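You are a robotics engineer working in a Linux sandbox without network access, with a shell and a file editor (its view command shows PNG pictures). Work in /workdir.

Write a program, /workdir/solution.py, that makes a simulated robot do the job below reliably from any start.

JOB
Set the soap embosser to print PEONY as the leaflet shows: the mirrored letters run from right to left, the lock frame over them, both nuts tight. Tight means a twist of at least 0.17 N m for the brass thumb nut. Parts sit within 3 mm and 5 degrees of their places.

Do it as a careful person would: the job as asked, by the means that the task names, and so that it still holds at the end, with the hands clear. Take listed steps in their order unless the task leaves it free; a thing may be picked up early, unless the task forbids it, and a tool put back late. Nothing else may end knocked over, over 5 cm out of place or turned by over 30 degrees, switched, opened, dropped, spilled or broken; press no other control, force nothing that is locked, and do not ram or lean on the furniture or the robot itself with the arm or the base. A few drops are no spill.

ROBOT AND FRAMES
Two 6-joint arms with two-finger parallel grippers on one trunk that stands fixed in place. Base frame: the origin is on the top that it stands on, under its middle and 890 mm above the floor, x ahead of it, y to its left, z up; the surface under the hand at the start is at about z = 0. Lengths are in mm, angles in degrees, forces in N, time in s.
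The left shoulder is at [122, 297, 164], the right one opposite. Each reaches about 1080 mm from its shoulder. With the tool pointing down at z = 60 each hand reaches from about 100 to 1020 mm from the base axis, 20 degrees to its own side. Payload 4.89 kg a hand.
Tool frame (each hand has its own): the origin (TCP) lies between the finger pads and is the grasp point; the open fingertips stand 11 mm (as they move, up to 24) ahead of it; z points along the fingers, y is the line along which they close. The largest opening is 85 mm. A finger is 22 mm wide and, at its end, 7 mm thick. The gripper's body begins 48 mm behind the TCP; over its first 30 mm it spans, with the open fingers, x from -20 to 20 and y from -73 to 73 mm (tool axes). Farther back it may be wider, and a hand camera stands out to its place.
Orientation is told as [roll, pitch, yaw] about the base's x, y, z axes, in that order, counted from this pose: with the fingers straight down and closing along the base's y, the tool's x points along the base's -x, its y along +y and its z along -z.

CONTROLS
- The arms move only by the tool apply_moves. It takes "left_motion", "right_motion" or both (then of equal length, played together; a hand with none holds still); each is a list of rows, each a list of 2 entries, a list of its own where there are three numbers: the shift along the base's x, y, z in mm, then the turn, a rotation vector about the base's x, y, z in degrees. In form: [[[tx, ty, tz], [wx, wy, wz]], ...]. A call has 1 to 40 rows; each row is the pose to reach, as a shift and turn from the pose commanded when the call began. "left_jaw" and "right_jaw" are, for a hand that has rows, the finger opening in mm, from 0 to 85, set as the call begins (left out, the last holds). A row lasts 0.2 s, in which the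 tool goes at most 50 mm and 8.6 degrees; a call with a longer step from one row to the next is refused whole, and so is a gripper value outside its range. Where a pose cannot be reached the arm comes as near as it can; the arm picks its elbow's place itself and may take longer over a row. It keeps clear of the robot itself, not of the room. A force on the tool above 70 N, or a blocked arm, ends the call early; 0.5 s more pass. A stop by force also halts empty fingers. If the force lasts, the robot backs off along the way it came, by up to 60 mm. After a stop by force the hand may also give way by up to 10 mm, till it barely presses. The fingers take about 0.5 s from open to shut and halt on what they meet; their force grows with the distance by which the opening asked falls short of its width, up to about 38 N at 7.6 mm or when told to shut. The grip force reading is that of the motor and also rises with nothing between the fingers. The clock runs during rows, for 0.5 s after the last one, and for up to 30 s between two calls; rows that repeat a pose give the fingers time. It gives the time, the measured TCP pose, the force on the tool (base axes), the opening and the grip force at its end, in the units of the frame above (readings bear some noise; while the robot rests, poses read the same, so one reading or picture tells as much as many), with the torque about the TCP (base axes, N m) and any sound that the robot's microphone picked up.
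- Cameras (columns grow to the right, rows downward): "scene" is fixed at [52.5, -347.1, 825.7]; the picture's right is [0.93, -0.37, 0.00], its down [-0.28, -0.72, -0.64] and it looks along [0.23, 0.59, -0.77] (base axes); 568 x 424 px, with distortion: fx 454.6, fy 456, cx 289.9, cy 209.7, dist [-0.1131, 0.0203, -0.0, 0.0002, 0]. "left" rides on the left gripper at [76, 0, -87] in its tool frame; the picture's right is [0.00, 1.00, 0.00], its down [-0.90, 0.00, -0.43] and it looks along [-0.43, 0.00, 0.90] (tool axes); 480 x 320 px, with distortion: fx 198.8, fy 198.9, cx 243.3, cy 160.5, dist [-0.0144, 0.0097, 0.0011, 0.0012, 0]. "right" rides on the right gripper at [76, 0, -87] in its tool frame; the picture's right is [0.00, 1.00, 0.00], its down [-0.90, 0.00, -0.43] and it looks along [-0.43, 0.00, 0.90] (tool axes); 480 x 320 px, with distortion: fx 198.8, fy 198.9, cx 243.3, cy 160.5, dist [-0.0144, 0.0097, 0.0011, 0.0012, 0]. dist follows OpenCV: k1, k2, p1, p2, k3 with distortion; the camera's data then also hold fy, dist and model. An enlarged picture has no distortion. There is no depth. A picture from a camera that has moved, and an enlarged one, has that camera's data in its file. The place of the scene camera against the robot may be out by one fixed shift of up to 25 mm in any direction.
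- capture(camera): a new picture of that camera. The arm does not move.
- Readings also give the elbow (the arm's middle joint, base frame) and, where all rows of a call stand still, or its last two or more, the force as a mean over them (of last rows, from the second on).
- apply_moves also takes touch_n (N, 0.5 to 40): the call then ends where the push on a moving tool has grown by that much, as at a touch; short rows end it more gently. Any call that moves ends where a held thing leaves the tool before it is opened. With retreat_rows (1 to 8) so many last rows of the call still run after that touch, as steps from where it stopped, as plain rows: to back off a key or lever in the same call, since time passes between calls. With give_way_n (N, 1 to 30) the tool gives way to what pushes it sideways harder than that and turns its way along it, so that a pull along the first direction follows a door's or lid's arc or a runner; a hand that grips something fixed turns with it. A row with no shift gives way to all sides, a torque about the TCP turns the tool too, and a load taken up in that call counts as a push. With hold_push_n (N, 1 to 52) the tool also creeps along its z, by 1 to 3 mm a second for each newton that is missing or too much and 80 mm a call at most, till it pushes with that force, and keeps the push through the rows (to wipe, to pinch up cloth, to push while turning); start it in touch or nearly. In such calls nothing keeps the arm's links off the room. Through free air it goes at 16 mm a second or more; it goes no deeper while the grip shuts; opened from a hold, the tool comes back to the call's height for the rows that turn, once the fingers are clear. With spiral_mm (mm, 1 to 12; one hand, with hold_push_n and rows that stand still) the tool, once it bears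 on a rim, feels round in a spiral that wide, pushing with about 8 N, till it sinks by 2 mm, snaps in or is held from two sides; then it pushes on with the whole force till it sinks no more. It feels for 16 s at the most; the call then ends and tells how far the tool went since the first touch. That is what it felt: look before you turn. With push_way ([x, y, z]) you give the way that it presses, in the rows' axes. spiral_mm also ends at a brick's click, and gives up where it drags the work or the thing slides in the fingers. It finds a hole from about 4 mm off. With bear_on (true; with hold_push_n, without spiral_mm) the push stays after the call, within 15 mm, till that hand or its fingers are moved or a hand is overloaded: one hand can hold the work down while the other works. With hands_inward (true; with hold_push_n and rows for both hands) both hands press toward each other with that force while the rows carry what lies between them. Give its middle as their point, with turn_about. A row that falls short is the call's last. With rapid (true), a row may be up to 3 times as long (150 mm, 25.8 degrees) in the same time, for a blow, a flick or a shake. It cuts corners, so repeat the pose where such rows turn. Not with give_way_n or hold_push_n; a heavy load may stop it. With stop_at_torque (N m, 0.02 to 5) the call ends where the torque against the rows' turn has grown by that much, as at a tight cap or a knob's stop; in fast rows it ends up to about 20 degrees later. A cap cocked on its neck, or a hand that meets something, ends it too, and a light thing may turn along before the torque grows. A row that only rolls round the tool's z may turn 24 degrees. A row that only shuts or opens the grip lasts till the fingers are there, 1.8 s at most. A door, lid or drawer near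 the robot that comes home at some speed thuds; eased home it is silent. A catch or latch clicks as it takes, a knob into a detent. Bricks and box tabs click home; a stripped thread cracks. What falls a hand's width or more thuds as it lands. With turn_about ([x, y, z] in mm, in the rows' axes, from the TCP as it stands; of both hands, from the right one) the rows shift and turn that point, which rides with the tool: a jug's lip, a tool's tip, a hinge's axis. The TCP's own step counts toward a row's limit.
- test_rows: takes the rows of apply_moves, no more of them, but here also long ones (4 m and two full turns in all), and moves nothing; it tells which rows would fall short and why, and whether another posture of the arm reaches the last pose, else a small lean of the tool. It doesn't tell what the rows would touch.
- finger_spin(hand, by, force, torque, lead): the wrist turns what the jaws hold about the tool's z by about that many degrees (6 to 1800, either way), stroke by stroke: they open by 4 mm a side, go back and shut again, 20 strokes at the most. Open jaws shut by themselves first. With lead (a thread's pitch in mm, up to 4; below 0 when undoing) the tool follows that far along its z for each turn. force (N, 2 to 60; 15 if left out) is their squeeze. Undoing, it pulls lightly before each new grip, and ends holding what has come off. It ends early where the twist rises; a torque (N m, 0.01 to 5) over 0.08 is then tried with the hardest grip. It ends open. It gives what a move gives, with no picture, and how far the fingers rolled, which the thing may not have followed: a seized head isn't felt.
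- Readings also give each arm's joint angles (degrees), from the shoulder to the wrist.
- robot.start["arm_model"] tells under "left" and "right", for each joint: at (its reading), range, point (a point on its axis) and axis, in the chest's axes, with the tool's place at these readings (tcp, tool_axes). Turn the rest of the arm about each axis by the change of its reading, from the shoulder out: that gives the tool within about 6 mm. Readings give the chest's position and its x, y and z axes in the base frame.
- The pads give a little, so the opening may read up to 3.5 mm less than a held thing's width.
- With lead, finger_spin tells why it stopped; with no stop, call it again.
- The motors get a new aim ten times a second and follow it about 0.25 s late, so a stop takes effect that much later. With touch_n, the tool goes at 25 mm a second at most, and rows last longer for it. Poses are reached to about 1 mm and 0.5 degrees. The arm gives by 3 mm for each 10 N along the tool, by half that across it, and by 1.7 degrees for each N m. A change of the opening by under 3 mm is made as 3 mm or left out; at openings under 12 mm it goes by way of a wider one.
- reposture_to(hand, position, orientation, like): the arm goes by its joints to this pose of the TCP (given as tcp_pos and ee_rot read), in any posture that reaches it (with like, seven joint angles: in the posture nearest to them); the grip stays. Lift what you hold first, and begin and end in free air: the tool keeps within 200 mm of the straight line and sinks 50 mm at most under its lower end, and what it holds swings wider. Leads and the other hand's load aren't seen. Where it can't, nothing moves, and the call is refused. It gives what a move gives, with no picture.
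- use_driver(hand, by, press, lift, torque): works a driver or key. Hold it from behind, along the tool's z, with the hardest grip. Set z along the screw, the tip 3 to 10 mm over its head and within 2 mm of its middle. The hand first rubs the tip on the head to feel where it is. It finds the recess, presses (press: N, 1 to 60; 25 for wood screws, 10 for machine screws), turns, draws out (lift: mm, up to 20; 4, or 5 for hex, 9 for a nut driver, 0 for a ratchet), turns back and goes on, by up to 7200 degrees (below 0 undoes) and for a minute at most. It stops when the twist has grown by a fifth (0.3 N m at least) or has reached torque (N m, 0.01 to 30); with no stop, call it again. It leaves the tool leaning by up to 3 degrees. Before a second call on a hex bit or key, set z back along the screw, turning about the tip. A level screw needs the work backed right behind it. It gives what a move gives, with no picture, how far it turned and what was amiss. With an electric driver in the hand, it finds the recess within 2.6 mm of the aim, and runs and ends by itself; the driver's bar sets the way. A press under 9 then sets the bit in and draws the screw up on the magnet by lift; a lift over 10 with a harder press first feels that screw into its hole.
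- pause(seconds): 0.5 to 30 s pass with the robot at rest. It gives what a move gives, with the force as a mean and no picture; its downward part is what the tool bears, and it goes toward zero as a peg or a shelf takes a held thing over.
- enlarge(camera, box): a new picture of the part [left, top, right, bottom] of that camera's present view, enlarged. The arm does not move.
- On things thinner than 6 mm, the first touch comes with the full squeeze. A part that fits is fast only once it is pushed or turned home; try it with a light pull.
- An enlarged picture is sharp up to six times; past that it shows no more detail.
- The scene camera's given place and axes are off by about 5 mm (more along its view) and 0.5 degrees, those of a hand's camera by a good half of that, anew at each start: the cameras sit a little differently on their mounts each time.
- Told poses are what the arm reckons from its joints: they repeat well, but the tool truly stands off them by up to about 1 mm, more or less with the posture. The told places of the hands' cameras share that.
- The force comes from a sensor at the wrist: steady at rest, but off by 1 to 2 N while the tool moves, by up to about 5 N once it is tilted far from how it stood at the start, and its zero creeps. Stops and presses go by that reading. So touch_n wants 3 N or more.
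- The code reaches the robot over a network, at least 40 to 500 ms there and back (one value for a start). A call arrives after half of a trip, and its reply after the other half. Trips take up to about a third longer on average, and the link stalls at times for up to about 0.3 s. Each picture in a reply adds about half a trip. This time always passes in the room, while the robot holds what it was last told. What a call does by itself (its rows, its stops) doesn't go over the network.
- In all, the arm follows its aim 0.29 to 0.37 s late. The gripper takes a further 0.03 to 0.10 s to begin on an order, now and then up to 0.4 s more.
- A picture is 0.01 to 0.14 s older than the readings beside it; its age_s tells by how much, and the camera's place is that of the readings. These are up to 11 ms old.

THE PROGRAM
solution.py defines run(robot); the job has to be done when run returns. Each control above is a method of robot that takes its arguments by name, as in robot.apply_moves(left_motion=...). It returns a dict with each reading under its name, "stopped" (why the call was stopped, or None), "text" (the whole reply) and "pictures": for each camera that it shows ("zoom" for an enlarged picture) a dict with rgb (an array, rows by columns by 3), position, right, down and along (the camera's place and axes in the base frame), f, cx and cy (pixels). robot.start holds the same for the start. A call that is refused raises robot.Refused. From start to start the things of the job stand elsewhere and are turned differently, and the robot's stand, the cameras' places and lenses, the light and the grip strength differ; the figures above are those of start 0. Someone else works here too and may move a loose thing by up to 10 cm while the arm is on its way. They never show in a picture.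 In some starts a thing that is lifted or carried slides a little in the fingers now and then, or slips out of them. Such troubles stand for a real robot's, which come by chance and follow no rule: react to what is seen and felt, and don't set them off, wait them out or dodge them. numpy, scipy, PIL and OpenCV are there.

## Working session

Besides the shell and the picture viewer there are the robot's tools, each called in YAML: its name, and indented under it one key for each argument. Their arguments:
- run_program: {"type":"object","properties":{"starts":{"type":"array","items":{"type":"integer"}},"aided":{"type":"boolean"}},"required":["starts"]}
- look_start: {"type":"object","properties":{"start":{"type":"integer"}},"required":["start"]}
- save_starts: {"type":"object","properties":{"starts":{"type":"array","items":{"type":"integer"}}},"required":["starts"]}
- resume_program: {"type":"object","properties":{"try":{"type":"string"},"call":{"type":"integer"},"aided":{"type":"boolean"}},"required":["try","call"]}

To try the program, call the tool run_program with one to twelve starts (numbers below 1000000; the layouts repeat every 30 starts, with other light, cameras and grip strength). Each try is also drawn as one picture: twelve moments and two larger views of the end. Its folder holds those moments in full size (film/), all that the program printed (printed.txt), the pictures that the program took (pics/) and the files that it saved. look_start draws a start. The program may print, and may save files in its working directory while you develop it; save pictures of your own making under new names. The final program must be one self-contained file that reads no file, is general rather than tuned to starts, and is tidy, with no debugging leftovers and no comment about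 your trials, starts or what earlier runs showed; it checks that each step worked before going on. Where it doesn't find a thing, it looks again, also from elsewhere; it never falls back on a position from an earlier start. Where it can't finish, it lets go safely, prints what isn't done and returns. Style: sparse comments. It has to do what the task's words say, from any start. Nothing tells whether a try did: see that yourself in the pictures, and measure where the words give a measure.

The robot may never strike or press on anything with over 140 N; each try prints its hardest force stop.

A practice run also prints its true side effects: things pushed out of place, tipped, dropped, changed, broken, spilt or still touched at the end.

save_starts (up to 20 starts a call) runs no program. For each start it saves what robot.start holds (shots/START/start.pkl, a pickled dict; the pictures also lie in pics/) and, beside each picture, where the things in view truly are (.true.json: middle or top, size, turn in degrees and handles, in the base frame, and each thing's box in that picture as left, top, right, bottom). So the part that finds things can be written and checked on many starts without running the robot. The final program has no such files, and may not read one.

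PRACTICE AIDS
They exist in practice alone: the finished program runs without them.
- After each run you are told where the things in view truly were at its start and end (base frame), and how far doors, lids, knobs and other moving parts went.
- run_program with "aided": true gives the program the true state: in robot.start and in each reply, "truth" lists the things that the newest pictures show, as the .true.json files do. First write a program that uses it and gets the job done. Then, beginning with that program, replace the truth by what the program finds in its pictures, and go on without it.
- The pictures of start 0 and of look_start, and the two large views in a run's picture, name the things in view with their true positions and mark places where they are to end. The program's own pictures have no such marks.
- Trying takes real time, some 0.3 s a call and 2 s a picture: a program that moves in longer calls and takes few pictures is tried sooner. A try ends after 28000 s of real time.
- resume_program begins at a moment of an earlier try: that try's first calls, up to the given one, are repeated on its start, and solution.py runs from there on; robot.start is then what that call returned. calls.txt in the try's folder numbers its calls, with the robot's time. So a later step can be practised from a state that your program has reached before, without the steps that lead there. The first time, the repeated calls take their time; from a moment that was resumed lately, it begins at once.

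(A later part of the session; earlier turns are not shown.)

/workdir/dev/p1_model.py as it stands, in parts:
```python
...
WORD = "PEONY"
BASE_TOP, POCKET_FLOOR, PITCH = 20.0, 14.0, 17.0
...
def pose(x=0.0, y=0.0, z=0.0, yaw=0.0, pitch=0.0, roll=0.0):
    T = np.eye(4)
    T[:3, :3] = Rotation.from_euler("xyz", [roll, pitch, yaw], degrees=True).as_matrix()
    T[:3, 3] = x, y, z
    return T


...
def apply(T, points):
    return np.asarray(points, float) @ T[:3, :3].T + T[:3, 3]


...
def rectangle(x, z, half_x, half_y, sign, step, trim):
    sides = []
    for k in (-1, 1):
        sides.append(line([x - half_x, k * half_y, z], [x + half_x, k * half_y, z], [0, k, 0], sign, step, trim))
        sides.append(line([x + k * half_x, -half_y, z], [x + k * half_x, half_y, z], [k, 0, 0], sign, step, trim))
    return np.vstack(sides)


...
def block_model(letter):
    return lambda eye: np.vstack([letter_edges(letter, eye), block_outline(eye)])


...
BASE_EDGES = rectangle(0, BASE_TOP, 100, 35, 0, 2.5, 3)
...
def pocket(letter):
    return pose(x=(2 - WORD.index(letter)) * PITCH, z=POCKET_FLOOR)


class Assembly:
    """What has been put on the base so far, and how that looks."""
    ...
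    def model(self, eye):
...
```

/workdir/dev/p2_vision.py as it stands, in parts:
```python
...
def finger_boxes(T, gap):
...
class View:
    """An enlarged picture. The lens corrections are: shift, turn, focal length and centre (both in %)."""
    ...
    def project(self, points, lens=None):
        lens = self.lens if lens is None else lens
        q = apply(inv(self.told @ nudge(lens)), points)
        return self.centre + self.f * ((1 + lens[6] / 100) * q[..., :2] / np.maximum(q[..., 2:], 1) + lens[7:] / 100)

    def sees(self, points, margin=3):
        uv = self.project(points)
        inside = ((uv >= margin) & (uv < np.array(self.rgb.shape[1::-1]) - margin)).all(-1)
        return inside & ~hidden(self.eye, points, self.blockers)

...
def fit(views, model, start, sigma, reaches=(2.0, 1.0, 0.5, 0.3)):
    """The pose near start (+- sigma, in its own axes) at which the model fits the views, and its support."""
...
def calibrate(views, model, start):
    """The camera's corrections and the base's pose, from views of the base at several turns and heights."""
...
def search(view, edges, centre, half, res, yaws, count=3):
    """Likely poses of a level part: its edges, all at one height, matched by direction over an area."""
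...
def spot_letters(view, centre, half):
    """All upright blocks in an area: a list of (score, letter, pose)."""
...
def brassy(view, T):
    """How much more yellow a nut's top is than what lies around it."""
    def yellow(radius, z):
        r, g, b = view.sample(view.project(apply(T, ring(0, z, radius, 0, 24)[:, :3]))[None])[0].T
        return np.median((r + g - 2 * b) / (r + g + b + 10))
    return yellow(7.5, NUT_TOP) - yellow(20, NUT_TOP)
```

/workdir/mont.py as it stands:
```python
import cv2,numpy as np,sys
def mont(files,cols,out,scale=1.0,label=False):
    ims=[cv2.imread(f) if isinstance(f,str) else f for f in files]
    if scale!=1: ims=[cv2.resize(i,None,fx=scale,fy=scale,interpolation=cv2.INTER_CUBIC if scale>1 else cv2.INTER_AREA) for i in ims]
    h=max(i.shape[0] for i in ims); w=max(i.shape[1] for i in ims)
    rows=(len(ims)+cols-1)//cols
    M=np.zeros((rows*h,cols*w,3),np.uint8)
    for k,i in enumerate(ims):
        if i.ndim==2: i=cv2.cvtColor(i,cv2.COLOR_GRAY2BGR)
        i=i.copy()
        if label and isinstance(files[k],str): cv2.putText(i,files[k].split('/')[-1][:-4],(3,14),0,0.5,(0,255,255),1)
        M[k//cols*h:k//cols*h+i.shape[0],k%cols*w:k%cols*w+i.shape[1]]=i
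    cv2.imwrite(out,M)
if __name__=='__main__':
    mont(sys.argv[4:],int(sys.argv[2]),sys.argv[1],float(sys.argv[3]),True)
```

```bash
cd /workdir; cat dev/p2_vision.py; cat dev/core0.py; cat lay.py; cat dev/show.py
```

```text
# ---------------------------------------------------------------- vision

def fingertip(gap):
    """How far the fingertips stand below the TCP."""
    return np.interp(gap, [0, 19, 25, 40, 60, 85], [24.3, 24.2, 24.0, 22.7, 19.0, 11.0])


def finger_boxes(T, gap):
    tip, inner = -fingertip(gap), gap / 2
    out = [box(T, [-22, -75, 38], [22, 75, 120])]
    for side in (T, T @ pose(yaw=180)):
        out += [box(side, [-8.5, inner - 0.4, tip - 0.5], [8.5, inner + 8, tip + 8]),
                box(side, [-11.5, inner - 0.4, tip + 6], [11.5, inner + 9, 40]),
                box(side, [-14, inner + 3, tip + 11], [14, inner + 20, 40]),
                box(side, [-20, inner + 3, 12], [20, 75, 40])]
    return out


class View:
    """An enlarged picture. The lens corrections are: shift, turn, focal length and centre (both in %)."""

    def __init__(self, picture, lens, blockers):
        self.rgb = picture["rgb"].astype(np.float32)
        self.told = np.eye(4)
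        axes = np.array([picture["right"], picture["down"], picture["along"]]).T
        self.told[:3, :3] = Rotation.from_matrix(axes).as_matrix()
        self.told[:3, 3] = picture["position"]
        self.f = picture["f"]
        self.centre = np.array([picture["cx"], picture["cy"]]) - 0.5
        self.lens, self.blockers = lens, blockers

    @property
    def eye(self):
        return apply(self.told, self.lens[:3])

    def project(self, points, lens=None):
        lens = self.lens if lens is None else lens
        q = apply(inv(self.told @ nudge(lens)), points)
        return self.centre + self.f * ((1 + lens[6] / 100) * q[..., :2] / np.maximum(q[..., 2:], 1) + lens[7:] / 100)

    def sees(self, points, margin=3):
        uv = self.project(points)
        inside = ((uv >= margin) & (uv < np.array(self.rgb.shape[1::-1]) - margin)).all(-1)
        return inside & ~hidden(self.eye, points, self.blockers)

    def sample(self, uv):
        uv = uv.astype(np.float32)
        return cv2.remap(self.rgb, uv[..., 0], uv[..., 1], cv2.INTER_LINEAR, borderMode=cv2.BORDER_REPLICATE)

    def flatten(self, T, half_x, half_y, res):
        """The picture laid onto the xy plane of T (columns along x): colours, points, and what is in view."""
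        x, y = np.meshgrid(*[np.arange(-int(h / res), int(h / res) + 1) * res for h in (half_x, half_y)])
        points = apply(T, np.dstack([x, y, 0 * x]))
        blur = 0.4 * res * self.f / norm(T[:3, 3] - self.eye)
        uv = self.project(points).astype(np.float32)
        rgb = cv2.GaussianBlur(self.rgb, (0, 0), blur) if blur > 0.6 else self.rgb
        flat = cv2.remap(rgb, uv[..., 0], uv[..., 1], cv2.INTER_LINEAR, borderMode=cv2.BORDER_REPLICATE)
        return flat, points, self.sees(points)

    def trace(self, model, T, reach):
        """For each visible sample of the model, the strongest edge within reach (mm) across it."""
        local = model(apply(inv(T), self.eye))
        local = local[self.sees(apply(T, local[:, :3]))]
        if len(local) == 0:
            return None
        edges = moved(T, local)
        uv = self.project(edges[:, :3])
        along = self.project(edges[:, :3] + 0.1 * edges[:, 3:6]) - uv
        along /= norm(along, axis=1)[:, None] + 1e-9
        across = np.c_[-along[:, 1], along[:, 0]]
        outward = self.project(edges[:, :3] + 0.1 * edges[:, 6:9]) - uv
        across *= np.where((outward * across).sum(1) < 0, -1, 1)[:, None]
        scale = self.f / norm(edges[:, :3] - self.eye, axis=1)
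        width = np.maximum(reach * scale, 1.5)[:, None]
        s = np.arange(-np.ceil(width.max()) - 3, np.ceil(width.max()) + 3.1, 0.5)
        profile = sum(self.sample(uv[:, None] + s[None, :, None] * across[:, None] + k * along[:, None])
                      for k in (-1.5, 0, 1.5)) / 3
        slope = 2 * gaussian_filter1d(profile, 1.8, axis=1, order=1)
        sign = local[:, 9:]
        strength = np.where(sign == 0, norm(slope, axis=2) / 3 ** 0.5, sign * slope.mean(2))
        peak = (strength >= np.roll(strength, 1, 1)) & (strength > np.roll(strength, -1, 1)) & (abs(s) <= width)
        merit = np.where(peak, np.sqrt(np.maximum(strength, 0)) * np.exp(-0.5 * (s / width) ** 2), 0)
        k, rows = merit.argmax(1).clip(1, len(s) - 2), np.arange(len(uv))
        a, b, c = strength[rows, k - 1], strength[rows, k], strength[rows, k + 1]
        offset = s[k] + 0.25 * np.clip((a - c) / (a - 2 * b + c - 1e-9), -1, 1)
        found = (merit.max(1) > 0) & (b > 0.8 + 0.012 * profile[rows, k].mean(1))
        return Trace(self, local[:, :3], uv + offset[:, None] * across, across, 0.3 + 0.05 * scale, scale, found)


class Trace:
    """Edges found in one view, each paired with its point of the model."""

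    def __init__(self, view, points, uv, across, noise, scale, found):
        self.view, self.count = view, len(found)
        self.points, self.uv, self.across = points[found], uv[found], across[found]
        self.noise, self.scale = noise[found], scale[found]

    def misses(self, T, lens=None):
        return ((self.view.project(apply(T, self.points), lens) - self.uv) * self.across).sum(1) / self.noise


def adjust(misses, x, sigma, spread):
    """Robust least squares on the misses, with the prior x = 0 +- sigma."""
    for _ in range(4):
        r = misses(x)
        J = np.array([misses(x + 1e-3 * e) - r for e in np.eye(len(x))]).T / 1e-3
        w = 0.15 / (1 + (r / spread) ** 2)
        x = x - np.linalg.solve(J.T @ (w[:, None] * J) + np.diag(sigma ** -2), J.T @ (w * r) + x / sigma ** 2)
    return x


def support(traces, T, slack=2.0):
    """The share of the visible model that has an edge where it belongs."""
    count = sum(t.count for t in traces)
    return sum((abs(t.misses(T)) < slack).sum() for t in traces) / max(count, 30)


def fit(views, model, start, sigma, reaches=(2.0, 1.0, 0.5, 0.3)):
    """The pose near start (+- sigma, in its own axes) at which the model fits the views, and its support."""
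    x, sigma = np.zeros(6), np.array(sigma, float)
    for reach in reaches:
        traces = [t for t in (v.trace(model, start @ nudge(x), reach) for v in views) if t]
        if sum(len(t.uv) for t in traces) < 12:
            return start, 0.0
        spread = np.concatenate([np.maximum(1, 0.35 * reach * t.scale / t.noise) for t in traces])
        x = adjust(lambda y: np.concatenate([t.misses(start @ nudge(y)) for t in traces]), x, sigma, spread)
    return start @ nudge(x), support(traces, start @ nudge(x))


def calibrate(views, model, start):
    """The camera's corrections and the base's pose, from views of the base at several turns and heights."""
    sigma = np.array([5, 5, 0.01, 0.05, 0.05, 3, 3, 3, 5, 0.5, 0.5, 0.5, 1.0, 0.5, 0.5])
    x = np.r_[np.zeros(6), views[0].lens]
    for reach in (5, 3, 1.5, 0.8, 0.5, 0.3):
        traces = [t for t in (v.trace(model, start @ nudge(x), reach) for v in views) if t]
        spread = np.concatenate([np.maximum(1, 0.35 * reach * t.scale / t.noise) for t in traces])
        x = adjust(lambda y: np.concatenate([t.misses(start @ nudge(y), y[6:]) for t in traces]), x, sigma, spread)
        for v in views:
            v.lens = x[6:]
    return x[6:], start @ nudge(x), support(traces, start @ nudge(x))


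def peaks(score, size, count, least):
    rows, cols = np.nonzero((score == maximum_filter(score, size)) & (score > least))
    order = np.argsort(-score[rows, cols])[:count]
    return list(zip(rows[order], cols[order]))


def search(view, edges, centre, half, res, yaws, count=3):
    """Likely poses of a level part: its edges, all at one height, matched by direction over an area."""
    top = np.median(edges[:, 2])
    edges = edges[abs(edges[:, 2] - top) < 1]
    flat, points, seen = view.flatten(raised(pose(*centre), top), *half, res)
    flat = cv2.GaussianBlur(flat, (0, 0), 0.7)
    gradient = cv2.Sobel(flat, cv2.CV_32F, 1, 0) / 8 + 1j * cv2.Sobel(flat, cv2.CV_32F, 0, 1) / 8
    field = (gradient ** 2).mean(2) / ((abs(gradient) ** 2).mean(2) + (1.5 + 0.02 * flat.mean(2)) ** 2)
    field = (field * cv2.erode(seen.astype(np.uint8), np.ones((3, 3)))).astype(np.complex64)
    radius = int(norm(edges[:, :2], axis=1).max() / res) + 2
    best, best_yaw = np.full(seen.shape, -1.0), np.zeros(seen.shape)
    for yaw in yaws:
        turned = moved(pose(yaw=yaw), edges)
        kernel = np.zeros((2 * radius + 1,) * 2, np.complex64)
        cols, rows = (np.round(turned[:, :2] / res).astype(int) + radius).T
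        np.add.at(kernel, (rows, cols), (turned[:, 6] + 1j * turned[:, 7]) ** 2 / len(edges))
        score = sum(cv2.filter2D(part(field).copy(), -1, part(kernel).copy(), borderType=cv2.BORDER_CONSTANT)
                    for part in (np.real, np.imag))
        best_yaw[score > best] = yaw
        best = np.maximum(best, score)
    return [pose(*points[p][:2], centre[2], best_yaw[p]) for p in peaks(best, int(12 / res), count, 0.1)]


def ink(rgb):
    """Two measures of a letter's paint: dark, and purple."""
    r, g, b = np.moveaxis(rgb, -1, 0)
    return [-g, (r + b - 2 * g) / (r + g + b + 30)]


@lru_cache(None)
def letter_template(letter):
    xy = np.dstack(np.meshgrid(np.arange(-12, 13) * 0.5, np.arange(-18, 19) * 0.5))
    return np.clip((STROKE + 0.7 - stroke_distance(letter, xy)) / 1.0, 0, 1).astype(np.float32)


def read_letter(view, centre):
    """The letter that shows best on an upright block near centre: (score, letter, pose)."""
    flat, _, _ = view.flatten(raised(pose(*centre), (BODY_TOP + LETTER_TOP) / 2), 20, 20, 0.5)
    channels, best = np.dstack(ink(flat)), (-1.0, None, None)
    for yaw in range(0, 360, 6):
        R = pose(yaw=yaw)[:2, :2]
        turned = cv2.warpAffine(channels, np.c_[R, 40 - R @ [22, 28]], (45, 57), None,
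                                cv2.INTER_LINEAR | cv2.WARP_INVERSE_MAP)
        for letter in STROKES:
            score = sum(cv2.matchTemplate(turned[..., k].copy(), letter_template(letter), cv2.TM_CCOEFF_NORMED)
                        for k in (0, 1)) / 2
            _, top, _, at = cv2.minMaxLoc(score)
            if top > best[0]:
                best = top, letter, pose(*centre, yaw) @ pose(*(np.array(at) - 10) * 0.5)
    return best


def spot_letters(view, centre, half):
    """All upright blocks in an area: a list of (score, letter, pose)."""
    flat, points, seen = view.flatten(raised(pose(*centre), BODY_TOP), *half, 0.7)
    dark, purple = ink(cv2.GaussianBlur(flat, (0, 0), 0.7))
    disc = cv2.getStructuringElement(cv2.MORPH_ELLIPSE, (9, 9))
    pale = cv2.morphologyEx(-dark, cv2.MORPH_CLOSE, disc)
    lines = (pale + dark) / (pale + 20) * cv2.morphologyEx(purple, cv2.MORPH_TOPHAT, disc) * seen
    score = cv2.GaussianBlur(lines, (0, 0), 7)
    found = [read_letter(view, [*points[p][:2], centre[2]]) for p in peaks(score, 15, 20, 0.1 * score.max())]
    return sorted([f for f in found if f[0] > 0.55], key=lambda f: -f[0])


def brassy(view, T):
    """How much more yellow a nut's top is than what lies around it."""
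    def yellow(radius, z):
        r, g, b = view.sample(view.project(apply(T, ring(0, z, radius, 0, 24)[:, :3]))[None])[0].T
        return np.median((r + g - 2 * b) / (r + g + b + 10))
    return yellow(7.5, NUT_TOP) - yellow(20, NUT_TOP)

import numpy as np, cv2, pickle
from scipy.spatial.transform import Rotation as Ro
def wrap(a): return (a+180)%360-180
class Bot:
    def __init__(s,robot):
        s.r=robot; s.st=dict(robot.start); s.n=0; s.truth={}
        s.note(robot.start)
    def note(s,r):
        s.st.update({k:v for k,v in r.items() if k!='pictures'})
        seen={}
        for t in r.get('truth') or []: seen.setdefault(t['name'],[]).append(t)
        for k,v in seen.items():
            if len(v)>=len(s.truth.get(k,[])): s.truth[k]=v
        return r
    def pos(s,h): return np.array(s.st[h+'_tcp_pos'],float)
    def eul(s,h):
        e=np.array(s.st[h+'_ee_rot'],float); j=s.st[h+'_joint angles']
        y=(j[6]-j[0])*(1 if h=='left' else -1)
        e[2]=y+wrap(e[2]-y); return e
    def go(s,h,p,yaw=0,pitch=0,jaw=None,step=40,hold=0,**k):
        p0,e0=s.pos(h),s.eul(h); e1=np.array([0,pitch,yaw],float); d=np.array(p)-p0
        n=int(max(np.linalg.norm(d)/step,np.linalg.norm(e1-e0)/8))+1
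        if n>38:
            s.go(h,p0+d/2,(yaw+e0[2])/2,(pitch+e0[1])/2,jaw,step); return s.go(h,p,yaw,pitch,jaw,step,hold,**k)
        R0=Ro.from_euler('xyz',e0,degrees=True)
        rows=[[(d*i/n).tolist(),(Ro.from_euler('xyz',e0+(e1-e0)*i/n,degrees=True)*R0.inv()).as_rotvec(degrees=True).tolist()] for i in list(range(1,n+1))+[n]*hold]
        if jaw is not None: k[h+'_jaw']=jaw
        return s.note(s.r.apply_moves(**{h+'_motion':rows},**k))
    def cam(s,h):
        T=Ro.from_euler('xyz',s.eul(h),degrees=True).as_matrix()@np.diag([-1,1,-1.])
        return s.pos(h)+T@[76,0,-87], np.array([[0,1,0],[-.903,0,-.43],[-.43,0,.903]])@T.T
    def save(s,h,pic,name):
        pic=dict(pic); pic.update(hand=h,tcp=s.pos(h),eul=s.eul(h),gap=s.st[h+'_finger_gap'],truth=dict(s.truth),joints=s.st[h+'_joint angles'])
        pickle.dump(pic,open(f'{s.n:03d}_{name}.pkl','wb')); s.n+=1
        return pic
    def shot(s,h,name):
        return s.save(h,s.note(s.r.capture(camera=h))['pictures'][h],name)
    def box(s,h,b,name):
        return s.save(h,s.note(s.r.enlarge(camera=h,box=b))['pictures']['zoom'],name)
    def zoom(s,h,P,half,name):
        C,R=s.cam(h); q=R@(np.array(P)-C); u=243+199*q[0]/q[2]; v=160+199*q[1]/q[2]; a=max(half*199/q[2],26.7); a=min(a,160)
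        u=np.clip(u,1.5*a,480-1.5*a); v=np.clip(v,a,320-a)
        return s.box(h,[round(u-1.5*a),round(v-a),round(u+1.5*a),round(v+a)],name)
    def down(s,h,xy,zc,yaw=0):
        # camera straight above xy at height zc
        T=Ro.from_euler('xyz',[0,25.4,yaw],degrees=True).as_matrix()@np.diag([-1,1,-1.])
        return s.go(h,np.array([xy[0],xy[1],zc])-T@[76,0,-87],yaw,25.4)
    def T(s,name,i=0):
        t=s.truth[name][i]; return np.array(t['centre']),t.get('yaw',0)
def rot(a): a=np.radians(a); return np.array([[np.cos(a),-np.sin(a),0],[np.sin(a),np.cos(a),0],[0,0,1]])
import json,pickle,sys,numpy as np
def truth(s):
    T={}
    for c in ['scene','right','left']:
        for t in json.load(open(f'shots/{s}/pics/000_{c}.true.json'))['things']:
            T[(t['name'],tuple(t['centre']))]=t
    return list(T.values())
if __name__=='__main__':
  for s in range(30):
    d=pickle.load(open(f'shots/{s}/start.pkl','rb'))
    T=truth(s)
    print('==',s,'L',d['left_tcp_pos'],d['left_ee_rot'],'R',d['right_tcp_pos'],d['right_ee_rot'],'cam',d['pictures']['scene']['position'],d['pictures']['scene']['rgb'].shape,d['pictures']['left']['rgb'].shape,d['pictures']['left']['f'],d['chest position'])
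    print('   ',' | '.join(f"{t['name'].replace('letter ','').replace(' block','')} {t['centre'][0]:.0f},{t['centre'][1]:.0f},{t['centre'][2]:.0f} y{t.get('yaw',999):.0f}" for t in sorted(T,key=lambda t:t['name'])))
import sys,pickle,glob,cv2,numpy as np
sys.path.insert(0,'/workdir')
from mont import mont
out,cols,sc=sys.argv[1],int(sys.argv[2]),float(sys.argv[3]); ims=[]
for f in sys.argv[4:]:
    p=pickle.load(open(f,'rb')); im=p['rgb'][:,:,::-1].copy()
    cv2.putText(im,f.split('/')[-2][4:].replace('start','s')+' '+f.split('/')[-1][:-4],(3,14),0,0.55,(0,255,255),1); ims.append(im)
mont(ims,cols,out,sc)
```

View /workdir/start0/pics/000_scene.png

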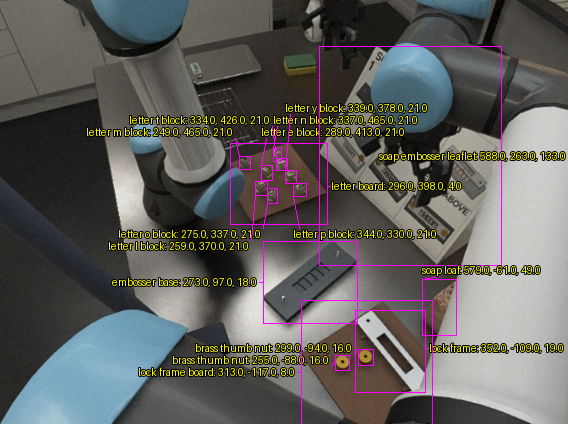

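```bash
cd /workdir; ls runs/006_start3 runs/007_start3; python dev/show.py pics/m.png 3 0.9 runs/006_start3/*base_top*.pkl runs/006_start3/*top_P*.pkl runs/006_start3/*frame_*.pkl runs/006_start3/*nut_*.pkl | head; cat shots/0/pics/000_scene.true.json | head -c 2500
```

```text
runs/006_start3:
000_survey.pkl
001_base_top.pkl
002_base_mid.pkl
003_base_z.pkl
004_base_z.pkl
005_base_z.pkl
006_base_z.pkl
007_base_z.pkl
008_base_o.pkl
009_base_oz.pkl
010_base_o.pkl
011_base_oz.pkl
012_base_o.pkl
013_base_oz.pkl
014_base_o.pkl
015_base_oz.pkl
016_base_side.pkl
017_stud_side.pkl
018_base_side.pkl
019_stud_side.pkl
020_lb.pkl
021_top_p.pkl
022_top_e.pkl
023_top_o.pkl
024_top_n.pkl
025_top_y.pkl
026_top_t.pkl
027_top_l.pkl
028_top_m.pkl
029_side_t.pkl
030_side_t.pkl
031_side_t.pkl
032_side_t.pkl
033_fb.pkl
034_frame_top.pkl
035_frame_mid.pkl
036_frame_end.pkl
037_frame_win.pkl
038_nut_top.pkl
039_nut_side.pkl
040_frame_side.pkl
calls.txt
film
film.png
pics
printed.txt
solution.py

runs/007_start3:
000_pre.pkl
001_around.pkl
002_shut.pkl
003_held.pkl
004_full.pkl
calls.txt
film
film.png
pics
printed.txt
solution.py
{"time_s": 0.0, "things": [{"name": "embosser base", "centre": [273.0, 97.0, 18.0], "size": [200.0, 70.0, 36.0], "yaw": -159.0, "tilt": 0, "foot_top_z": [0.0, 36.0], "box": [263, 241, 357, 323]}, {"name": "letter p block", "centre": [344.0, 330.0, 21.0], "size": [14.0, 26.0, 27.0], "yaw": -86.0, "tilt": 0, "foot_top_z": [8.0, 35.0], "box": [293, 183, 306, 196]}, {"name": "letter e block", "centre": [289.0, 413.0, 21.0], "size": [14.0, 26.0, 27.0], "yaw": 25.0, "tilt": 0, "foot_top_z": [8.0, 35.0], "box": [261, 165, 272, 180]}, {"name": "letter o block", "centre": [275.0, 337.0, 21.0], "size": [14.0, 26.0, 27.0], "yaw": -45.0, "tilt": 0, "foot_top_z": [8.0, 35.0], "box":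 [267, 188, 277, 203]}, {"name": "letter n block", "centre": [337.0, 465.0, 21.0], "size": [14.0, 26.0, 27.0], "yaw": 176.0, "tilt": 0, "foot_top_z": [8.0, 35.0], "box": [273, 148, 281, 161]}, {"name": "letter y block", "centre": [339.0, 378.0, 21.0], "size": [14.0, 26.0, 27.0], "yaw": -82.0, "tilt": 0, "foot_top_z": [8.0, 35.0], "box": [285, 170, 296, 183]}, {"name": "lock frame", "centre": [352.0, -109.0, 19.0], "size": [184.0, 40.0, 8.0], "yaw": -78.0, "tilt": 0, "foot_top_z": [15.0, 23.0], "box": [355, 310, 425, 392]}, {"name": "brass thumb nut", "centre": [255.0, -88.0, 16.0], "size": [25.0, 25.0, 15.0], "yaw": -78.0, "tilt": 0, "foot_top_z": [8.0, 23.0], "box": [335, 355, 349, 370]}, {"name": "brass thumb nut", "centre": [299.0, -94.0, 16.0], "size": [25.0, 25.0, 15.0], "yaw": -155.0, "tilt": 0, "foot_top_z": [8.0, 23.0], "box": [358, 349, 373, 365]}, {"name": "letter t block", "centre": [334.0, 426.0, 21.0], "size": [14.0, 26.0, 27.0], "yaw": -88.0, "tilt": 0, "foot_top_z": [8.0, 35.0], "box": [276, 158, 287, 170]}, {"name": "soap embosser leaflet", "centre": [588.0, 263.0, 133.0], "size": [420.0, 193.0, 265.0], "yaw": -77.0, "tilt": 0, "foot_top_z": [0.0, 265.0], "box": [319, 46, 501, 265]}, {"name": "letter board", "centre": [296.0, 398.0, 4.0], "size": [200.0, 200.0, 8.0], "yaw": -84.0, "tilt": 0, "foot_top_z": [0.0, 8.0], "box": [230, 143, 327, 224]}, {"name": "letter m block", "centre": [249.0, 465.0, 21.0], "size": [14.0, 26.0, 27.0], "yaw": -81.0, "tilt": 0, "foot_top_z": [8.0, 35.0], "box": [239, 156, 250, 169]}, {"name": "letter l block", "centre": [259.0, 370.0, 21.0], "size": [14.0, 26.0, 27.0], "yaw": -82.0, "tilt": 0, "foot_top_z": [8.0, 35.0], "box": [255, 181, 267, 195]}, {"name": "soap loaf", "centre": [579.0, -61.0, 49.0], "size": [256.0, 63.0, 98.0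], "yaw": 14.0, "tiTraceback (most recent call last):
  File "/workdir/dev/show.py", line 6, in <module>
    p=pickle.load(open(f,'rb')); im=p['rgb'][:,:,::-1].copy()
                  ~~~~^^^^^^^^
FileNotFoundError: [Errno 2] No such file or directory: 'runs/006_start3/*top_P*.pkl'
```

```bash
cd /workdir; cat > dev/t1.py <<'EOF'
import pickle,glob,time,sys
exec(open('dev/p1_model.py').read()); exec(open('dev/p2_vision.py').read())
np.set_printoptions(precision=2,suppress=True,linewidth=160)
def load(f,lens=np.zeros(9)):
    p=pickle.load(open(f,'rb')); H=pose(*p['tcp'],p['eul'][2],p['eul'][1],p['eul'][0])
    v=View(p,lens,finger_boxes(H,p['gap'])); v.p=p; return v
def desc(T): 
    e=Rotation.from_matrix(T[:3,:3]).as_euler('xyz',degrees=True); return np.r_[T[:3,3],e[::-1]]
def draw(v,model,T,name=None):
    im=cv2.resize(v.rgb.astype(np.uint8)[:,:,::-1],None,fx=2,fy=2,interpolation=cv2.INTER_CUBIC)
    local=model(apply(inv(T),v.eye)); P=apply(T,local[:,:3]); s=v.sees(P)
    for (u,w),ok in zip(v.project(P),s): cv2.circle(im,(int(round(2*u+.5)),int(round(2*w+.5))),1,(0,255,0) if ok else (0,0,255),-1)
    return im
if __name__=='__main__':
    D='runs/006_start3/'
    A=Assembly()
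    for f in ['000_survey','001_base_top','008_base_o','010_base_o']:
        v=load(D+f+'.pkl'); t=time.time()
        c=search(v,np.vstack([BASE_EDGES]+[rectangle(pocket(c)[0,3],BASE_TOP,7.97,14.18,1,2.5,1) for c in WORD]),[300,0,0],(180,260),2.0,range(0,180,3))
        print(f,v.p['tcp'],v.p['eul'],v.f,time.time()-t)
        for T in c:
            F,s=fit([v],A.model,T,[5,5,.01,.01,.01,4],(5,3,1.5,.8)); print('  ',desc(T),desc(F),s)
    vs=[load(f) for f in sorted(glob.glob(D+'*base_o.pkl')+glob.glob(D+'*base_top.pkl'))]
    t=time.time(); lens,B,s=calibrate(vs,A.model,pose(267,-14,0,-34)); print(lens,desc(B),s,time.time()-t)
    import os; sys.path.insert(0,'/workdir'); from mont import mont
    mont([draw(v,A.model,B) for v in vs[:4]],2,'pics/m.png',0.8)
    v=load(D+'020_lb.pkl',lens); t=time.time(); print(v.p['tcp'],v.f)
    for sc,c,T in spot_letters(v,[300,v.p['truth']['letter board'][0]['centre'][1],8],(130,130)):
        tr=v.p['truth'][f'letter {c.lower()} block'][0]
        F,s=fit([v],block_model(c),T,[2,2,.01,.01,.01,5],(1.5,1,.5))
        print(c,round(sc,2),desc(T),desc(F),round(s,2),tr['centre'],tr['yaw'])
    print(time.time()-t)
EOF
python dev/t1.py
```

```text
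000_survey [350.4 200.1 299.9] [ 0.  14.8  0.1] 198.8 0.49427127838134766
   [270. -16.   0. 147.   0.   0.] [268.91 -15.78   0.   146.75  -0.    -0.  ] 0.7922794117647058
   [284. -24.   0. 147.   0.   0.] [283.54 -25.4   -0.   146.7   -0.    -0.  ] 0.5680147058823529
   [278. -22.   0. 147.   0.   0.] [278.67 -22.19  -0.   146.7   -0.    -0.  ] 0.6121323529411765
001_base_top [284.1  11.5 119.2] [ 0.  25.6 56.9] 448.9 0.4605743885040283
   [270. -16.   0. 147.   0.   0.] [268.65 -14.66   0.   146.78   0.     0.  ] 0.3028571428571429
   [256.  -6.   0. 147.   0.   0.] [253.84  -4.77   0.   147.09   0.    -0.  ] 0.2389558232931727
   [284. -24.   0. 147.   0.   0.] [282.6  -23.69   0.   145.79  -0.    -0.  ] 0.30039525691699603
008_base_o [267.7 -14.6 110.2] [-0.6  0.1 57. ] 281.0 0.4358677864074707
   [270. -16.   0. 147.   0.   0.] [268.28 -14.72   0.   146.62   0.    -0.  ] 0.40625
   [284. -24.   0. 147.   0.   0.] [282.36 -24.     0.   146.62  -0.    -0.  ] 0.36764705882352944
   [256.  -6.   0. 147.   0.   0.] [253.7   -5.12   0.   146.61   0.    -0.  ] 0.37316176470588236
010_base_o [269.5 -13.9 109.7] [  0.3   0.  127.5] 279.9 0.40916013717651367
   [266. -14.   0. 147.   0.   0.] [267.63 -15.77   0.   147.31  -0.    -0.  ] 0.32827324478178366
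   [252.  -6.   0. 147.   0.   0.] [252.82  -6.48   0.   146.81  -0.     0.  ] 0.2949907235621521
   [282. -24.   0. 147.   0.   0.] [282.03 -24.63   0.   147.61  -0.    -0.  ] 0.3115079365079365
[-0.3  -1.75  4.85 -0.07 -0.01 -0.34  0.41  0.22 -0.27] [268.48 -15.26   0.   -33.07   0.02   0.01] 0.8676969468526197 0.27735161781311035
[299.9 200.  200.5] 198.8
T 0.75 [346.2 218.8   8.  -90.    0.    0. ] [347.43 219.5    8.   -91.66   0.    -0.  ] 0.87 [345.0, 219.0, 21.0] -94.0
Y 0.74 [306.46 125.09   8.   174.     0.     0.  ] [306.34 124.34   8.   176.71   0.     0.  ] 0.77 [305.0, 125.0, 21.0] 176.0
M 0.74 [265.8 266.9   8.  -90.    0.    0. ] [266.   266.96   8.   -87.06   0.    -0.  ] 0.86 [265.0, 267.0, 21.0] -87.0
O 0.73 [266.5 122.5   8.   90.    0.    0. ] [266.53 122.63   8.    88.68  -0.    -0.  ] 0.85 [265.0, 123.0, 21.0] -92.0
N 0.69 [346.3 267.    8.   90.    0.    0. ] [347.06 267.2    8.    92.93  -0.    -0.  ] 0.69 [345.0, 267.0, 21.0] -87.0
P 0.69 [365.3 124.9   8.  -60.    0.    0. ] [365.99 125.13   8.   -61.61   0.     0.  ] 0.79 [364.0, 125.0, 21.0] -64.0
E 0.69 [302.98 271.68   8.   156.     0.     0.  ] [303.4  272.08   8.   154.58   0.    -0.  ] 0.85 [302.0, 272.0, 21.0] 156.0
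2.4242966175079346
```

View /workdir/pics/m.png

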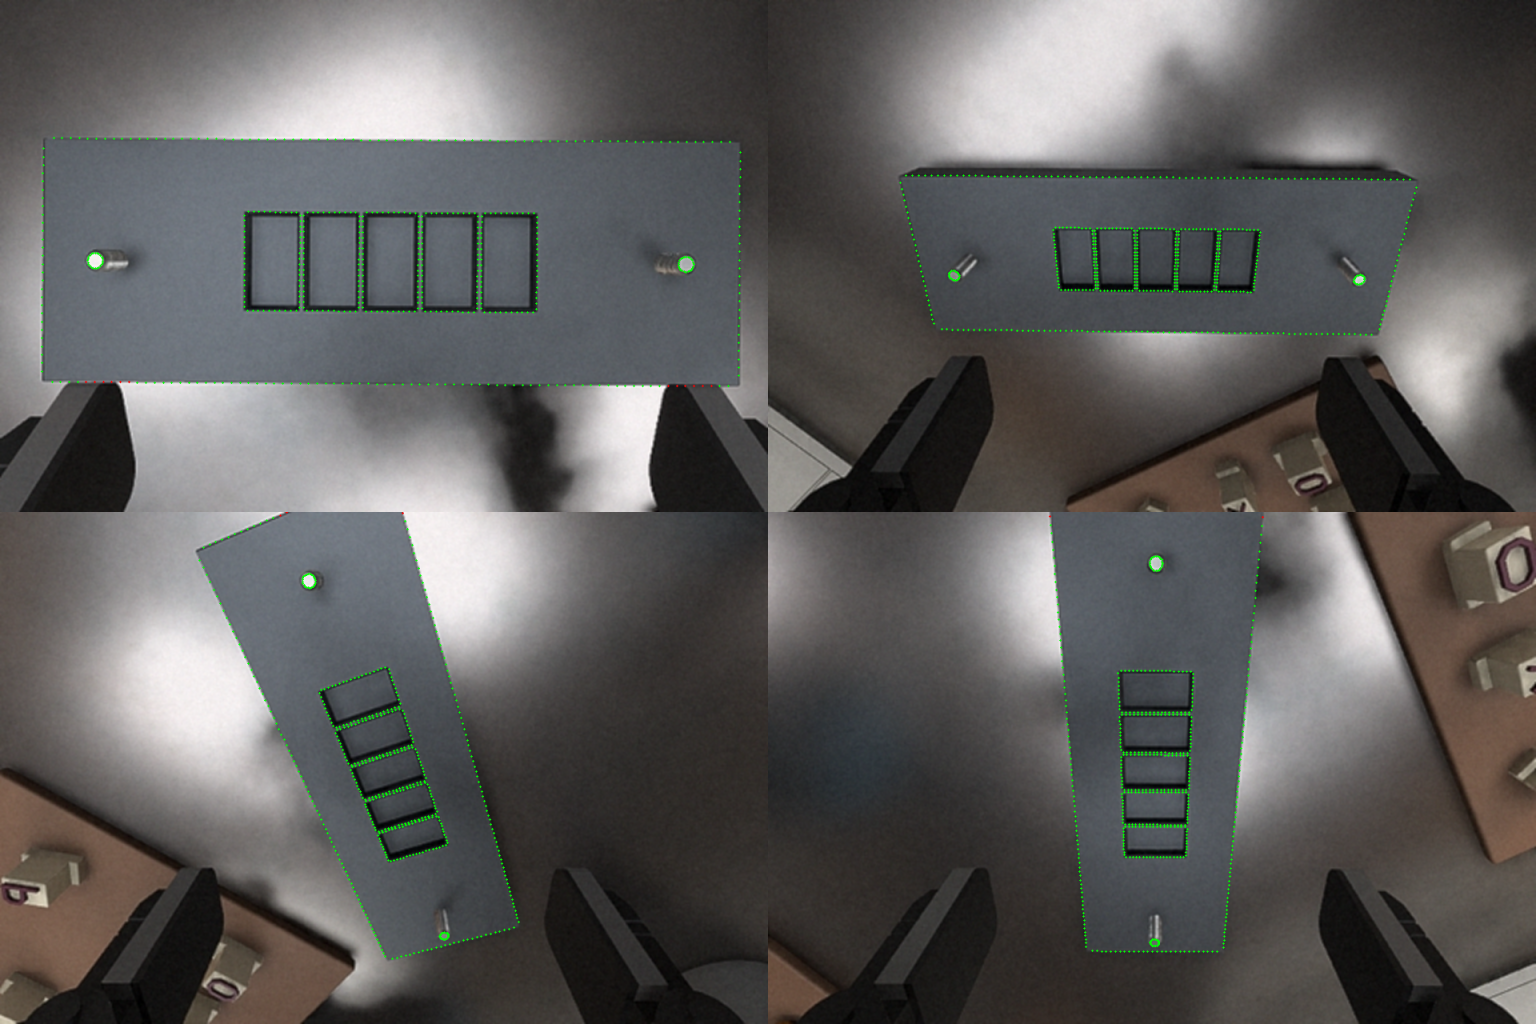

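```bash
cd /workdir; cat > dev/t2.py <<'EOF'
import sys; sys.argv=['x']
src=open('dev/t1.py').read().split("if __name__")[0]; exec(src)
sys.path.insert(0,'/workdir'); from mont import mont
D='runs/006_start3/'
lens=np.array([-0.19,-1.04,4.63,0.05,-0.18,-0.19,0.61,0,0])
ims=[]
v=load(D+'033_fb.pkl',lens); print(v.p['tcp'],v.f,v.p['truth']['lock frame'],v.p['truth']['brass thumb nut'])
t=time.time()
for T in search(v,FRAME_EDGES,[300,-200,15],(150,150),1.5,range(0,180,3)):
    F,s=fit([v],frame_model,T,[3,3,.01,.01,.01,3],(3,1.5,.8)); print('frame',desc(T),desc(F),s); 
    if len(ims)==0: ims.append(draw(v,frame_model,F)); FF=F
print(time.time()-t)
for T in search(v,NUT_EDGES,[300,-200,8],(150,150),1.0,[0],count=6):
    F,s=fit([v],nut_model,T,[3,3,.01,.01,.01,.01],(2,1,.6)); print('nut',desc(T),desc(F),s,brassy(v,F))
    if len(ims)==1: NN=F; ims.append(0)
ims.pop()
for f in ['034_frame_top','040_frame_side']:
    v=load(D+f+'.pkl',lens); F,s=fit([v],frame_model,FF,[3,3,1,.01,.01,3]); print(f,desc(F),s); ims.append(draw(v,frame_model,F))
for f in ['038_nut_top','039_nut_side']:
    v=load(D+f+'.pkl',lens); c=v.p['truth']['brass thumb nut'][0]['centre']; F,s=fit([v],nut_model,pose(c[0],c[1],8),[3,3,.1,.01,.01,.01]); print(f,desc(F),s); ims.append(draw(v,nut_model,F))
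for f in ['029_side_t','031_side_t']:
    v=load(D+f+'.pkl',lens); F,s=fit([v],block_model('T'),pose(345,219,8,-94),[3,3,1,1,1,3]); print(f,desc(F),s); ims.append(draw(v,block_model('T'),F))
for f in ['000_pre','001_around','002_shut','003_held']:
    v=load('runs/007_start3/'+f+'.pkl',lens); print(v.p['tcp'],v.p['eul'],v.p['gap'],[ (k,t[0]['centre'],t[0]['yaw']) for k,t in v.p['truth'].items() if 'block' in k and norm(np.array(t[0]['centre'][:2])-v.p['tcp'][:2])<15])
    k,t=[(k,t[0]) for k,t in v.p['truth'].items() if 'block' in k and norm(np.array(t[0]['centre'][:2])-v.p['tcp'][:2])<15][0]
    c=k.split()[1].upper()
    F,s=fit([v],block_model(c),pose(*t['centre'][:2],t['centre'][2]-13.3,t['yaw']),[3,3,1,1,1,3]); print(f,desc(F),s)
    if f in('000_pre','003_held'): ims.append(draw(v,block_model(c),F))
mont(ims,3,'pics/m.png',0.62)
EOF
python dev/t2.py
```

```text
[ 299.4 -250.1  199.5] 198.8 [{'name': 'lock frame', 'centre': [351.0, -356.0, 19.0], 'size': [184.0, 40.0, 8.0], 'yaw': -91.0, 'tilt': 0, 'foot_top_z': [15.0, 23.0]}] [{'name': 'brass thumb nut', 'centre': [295.0, -294.0, 16.0], 'size': [25.0, 25.0, 15.0], 'yaw': -149.0, 'tilt': 0, 'foot_top_z': [8.0, 23.0]}, {'name': 'brass thumb nut', 'centre': [294.0, -365.0, 16.0], 'size': [25.0, 25.0, 15.0], 'yaw': -140.0, 'tilt': 0, 'foot_top_z': [8.0, 23.0]}]
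frame [ 352.5 -348.5   15.    90.     0.     0. ] [ 351.69 -348.25   15.     88.91   -0.     -0.  ] 0.751219512195122
frame [ 352.5 -309.5   15.    87.     0.     0. ] [ 352.47 -308.05   15.     88.76    0.     -0.  ] 0.5097560975609756
frame [ 352.5 -317.    15.    90.     0.     0. ] [ 352.28 -317.6    15.     88.81    0.     -0.  ] 0.5804878048780487
0.6144840717315674
nut [ 296. -294.    8.    0.    0.    0.] [ 295.98 -294.05    8.      0.      0.      0.  ] 0.9166666666666666 0.40876976
nut [ 249. -224.    8.    0.    0.    0.] [ 247.19 -224.75    8.      0.     -0.      0.  ] 0.16666666666666666 0.0018788632
nut [ 353. -278.    8.    0.    0.    0.] [ 353.11 -278.11    8.      0.      0.      0.  ] 0.3333333333333333 -0.021319611
nut [ 317. -104.    8.    0.    0.    0.] [ 317. -104.    8.    0.    0.    0.] 0.0 -0.007986646
nut [ 352. -322.    8.    0.    0.    0.] [ 352.31 -322.06    8.      0.      0.      0.  ] 0.125 0.1404471
nut [ 361. -275.    8.    0.    0.    0.] [ 361.66 -275.56    8.     -0.     -0.      0.  ] 0.21875 -0.04999181
034_frame_top [ 351.3  -346.83   14.77   88.92    0.     -0.  ] 0.6853658536585366
040_frame_side [ 351.81 -348.26   14.84   88.98   -0.     -0.  ] 0.39285714285714285
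038_nut_top [ 295.43 -294.27    8.02   -0.      0.      0.  ] 1.0
039_nut_side [ 295.63 -294.3     8.01   -0.     -0.      0.  ] 1.0
029_side_t [345.83 218.6    8.97 -94.23  -0.19  -0.28] 0.9078341013824884
031_side_t [346.25 218.88   8.97 -94.04   0.04   0.01] 0.9246861924686193
[264.9 122.7  99.5] [ 0.1  0.1 -1.7] 28.0 [('letter o block', [265.0, 123.0, 21.0], -92.0)]
000_pre [265.67 122.57   8.56 -91.75   0.06  -0.48] 0.8926174496644296
[266.4 122.8  41.4] [ 0.1  0.2 -2.2] 28.0 [('letter o block', [265.0, 123.0, 21.0], -92.0)]
001_around [265.44 122.69   8.97 -91.84   0.03  -0.69] 0.849802371541502
[266.2 122.9  41.6] [ 0.  -0.4 -1.7] 13.6 [('letter o block', [265.0, 123.0, 21.0], -92.0)]
002_shut [265.7  122.88   8.93 -91.57  -0.04   0.79] 0.9536423841059603
[265.2 123.2  80.2] [ 0.1  0.2 -2.2] 13.6 [('letter o block', [264.0, 123.0, 60.0], -92.0)]
003_held [264.49 123.26  47.6  -92.     0.03   0.24] 0.92
```

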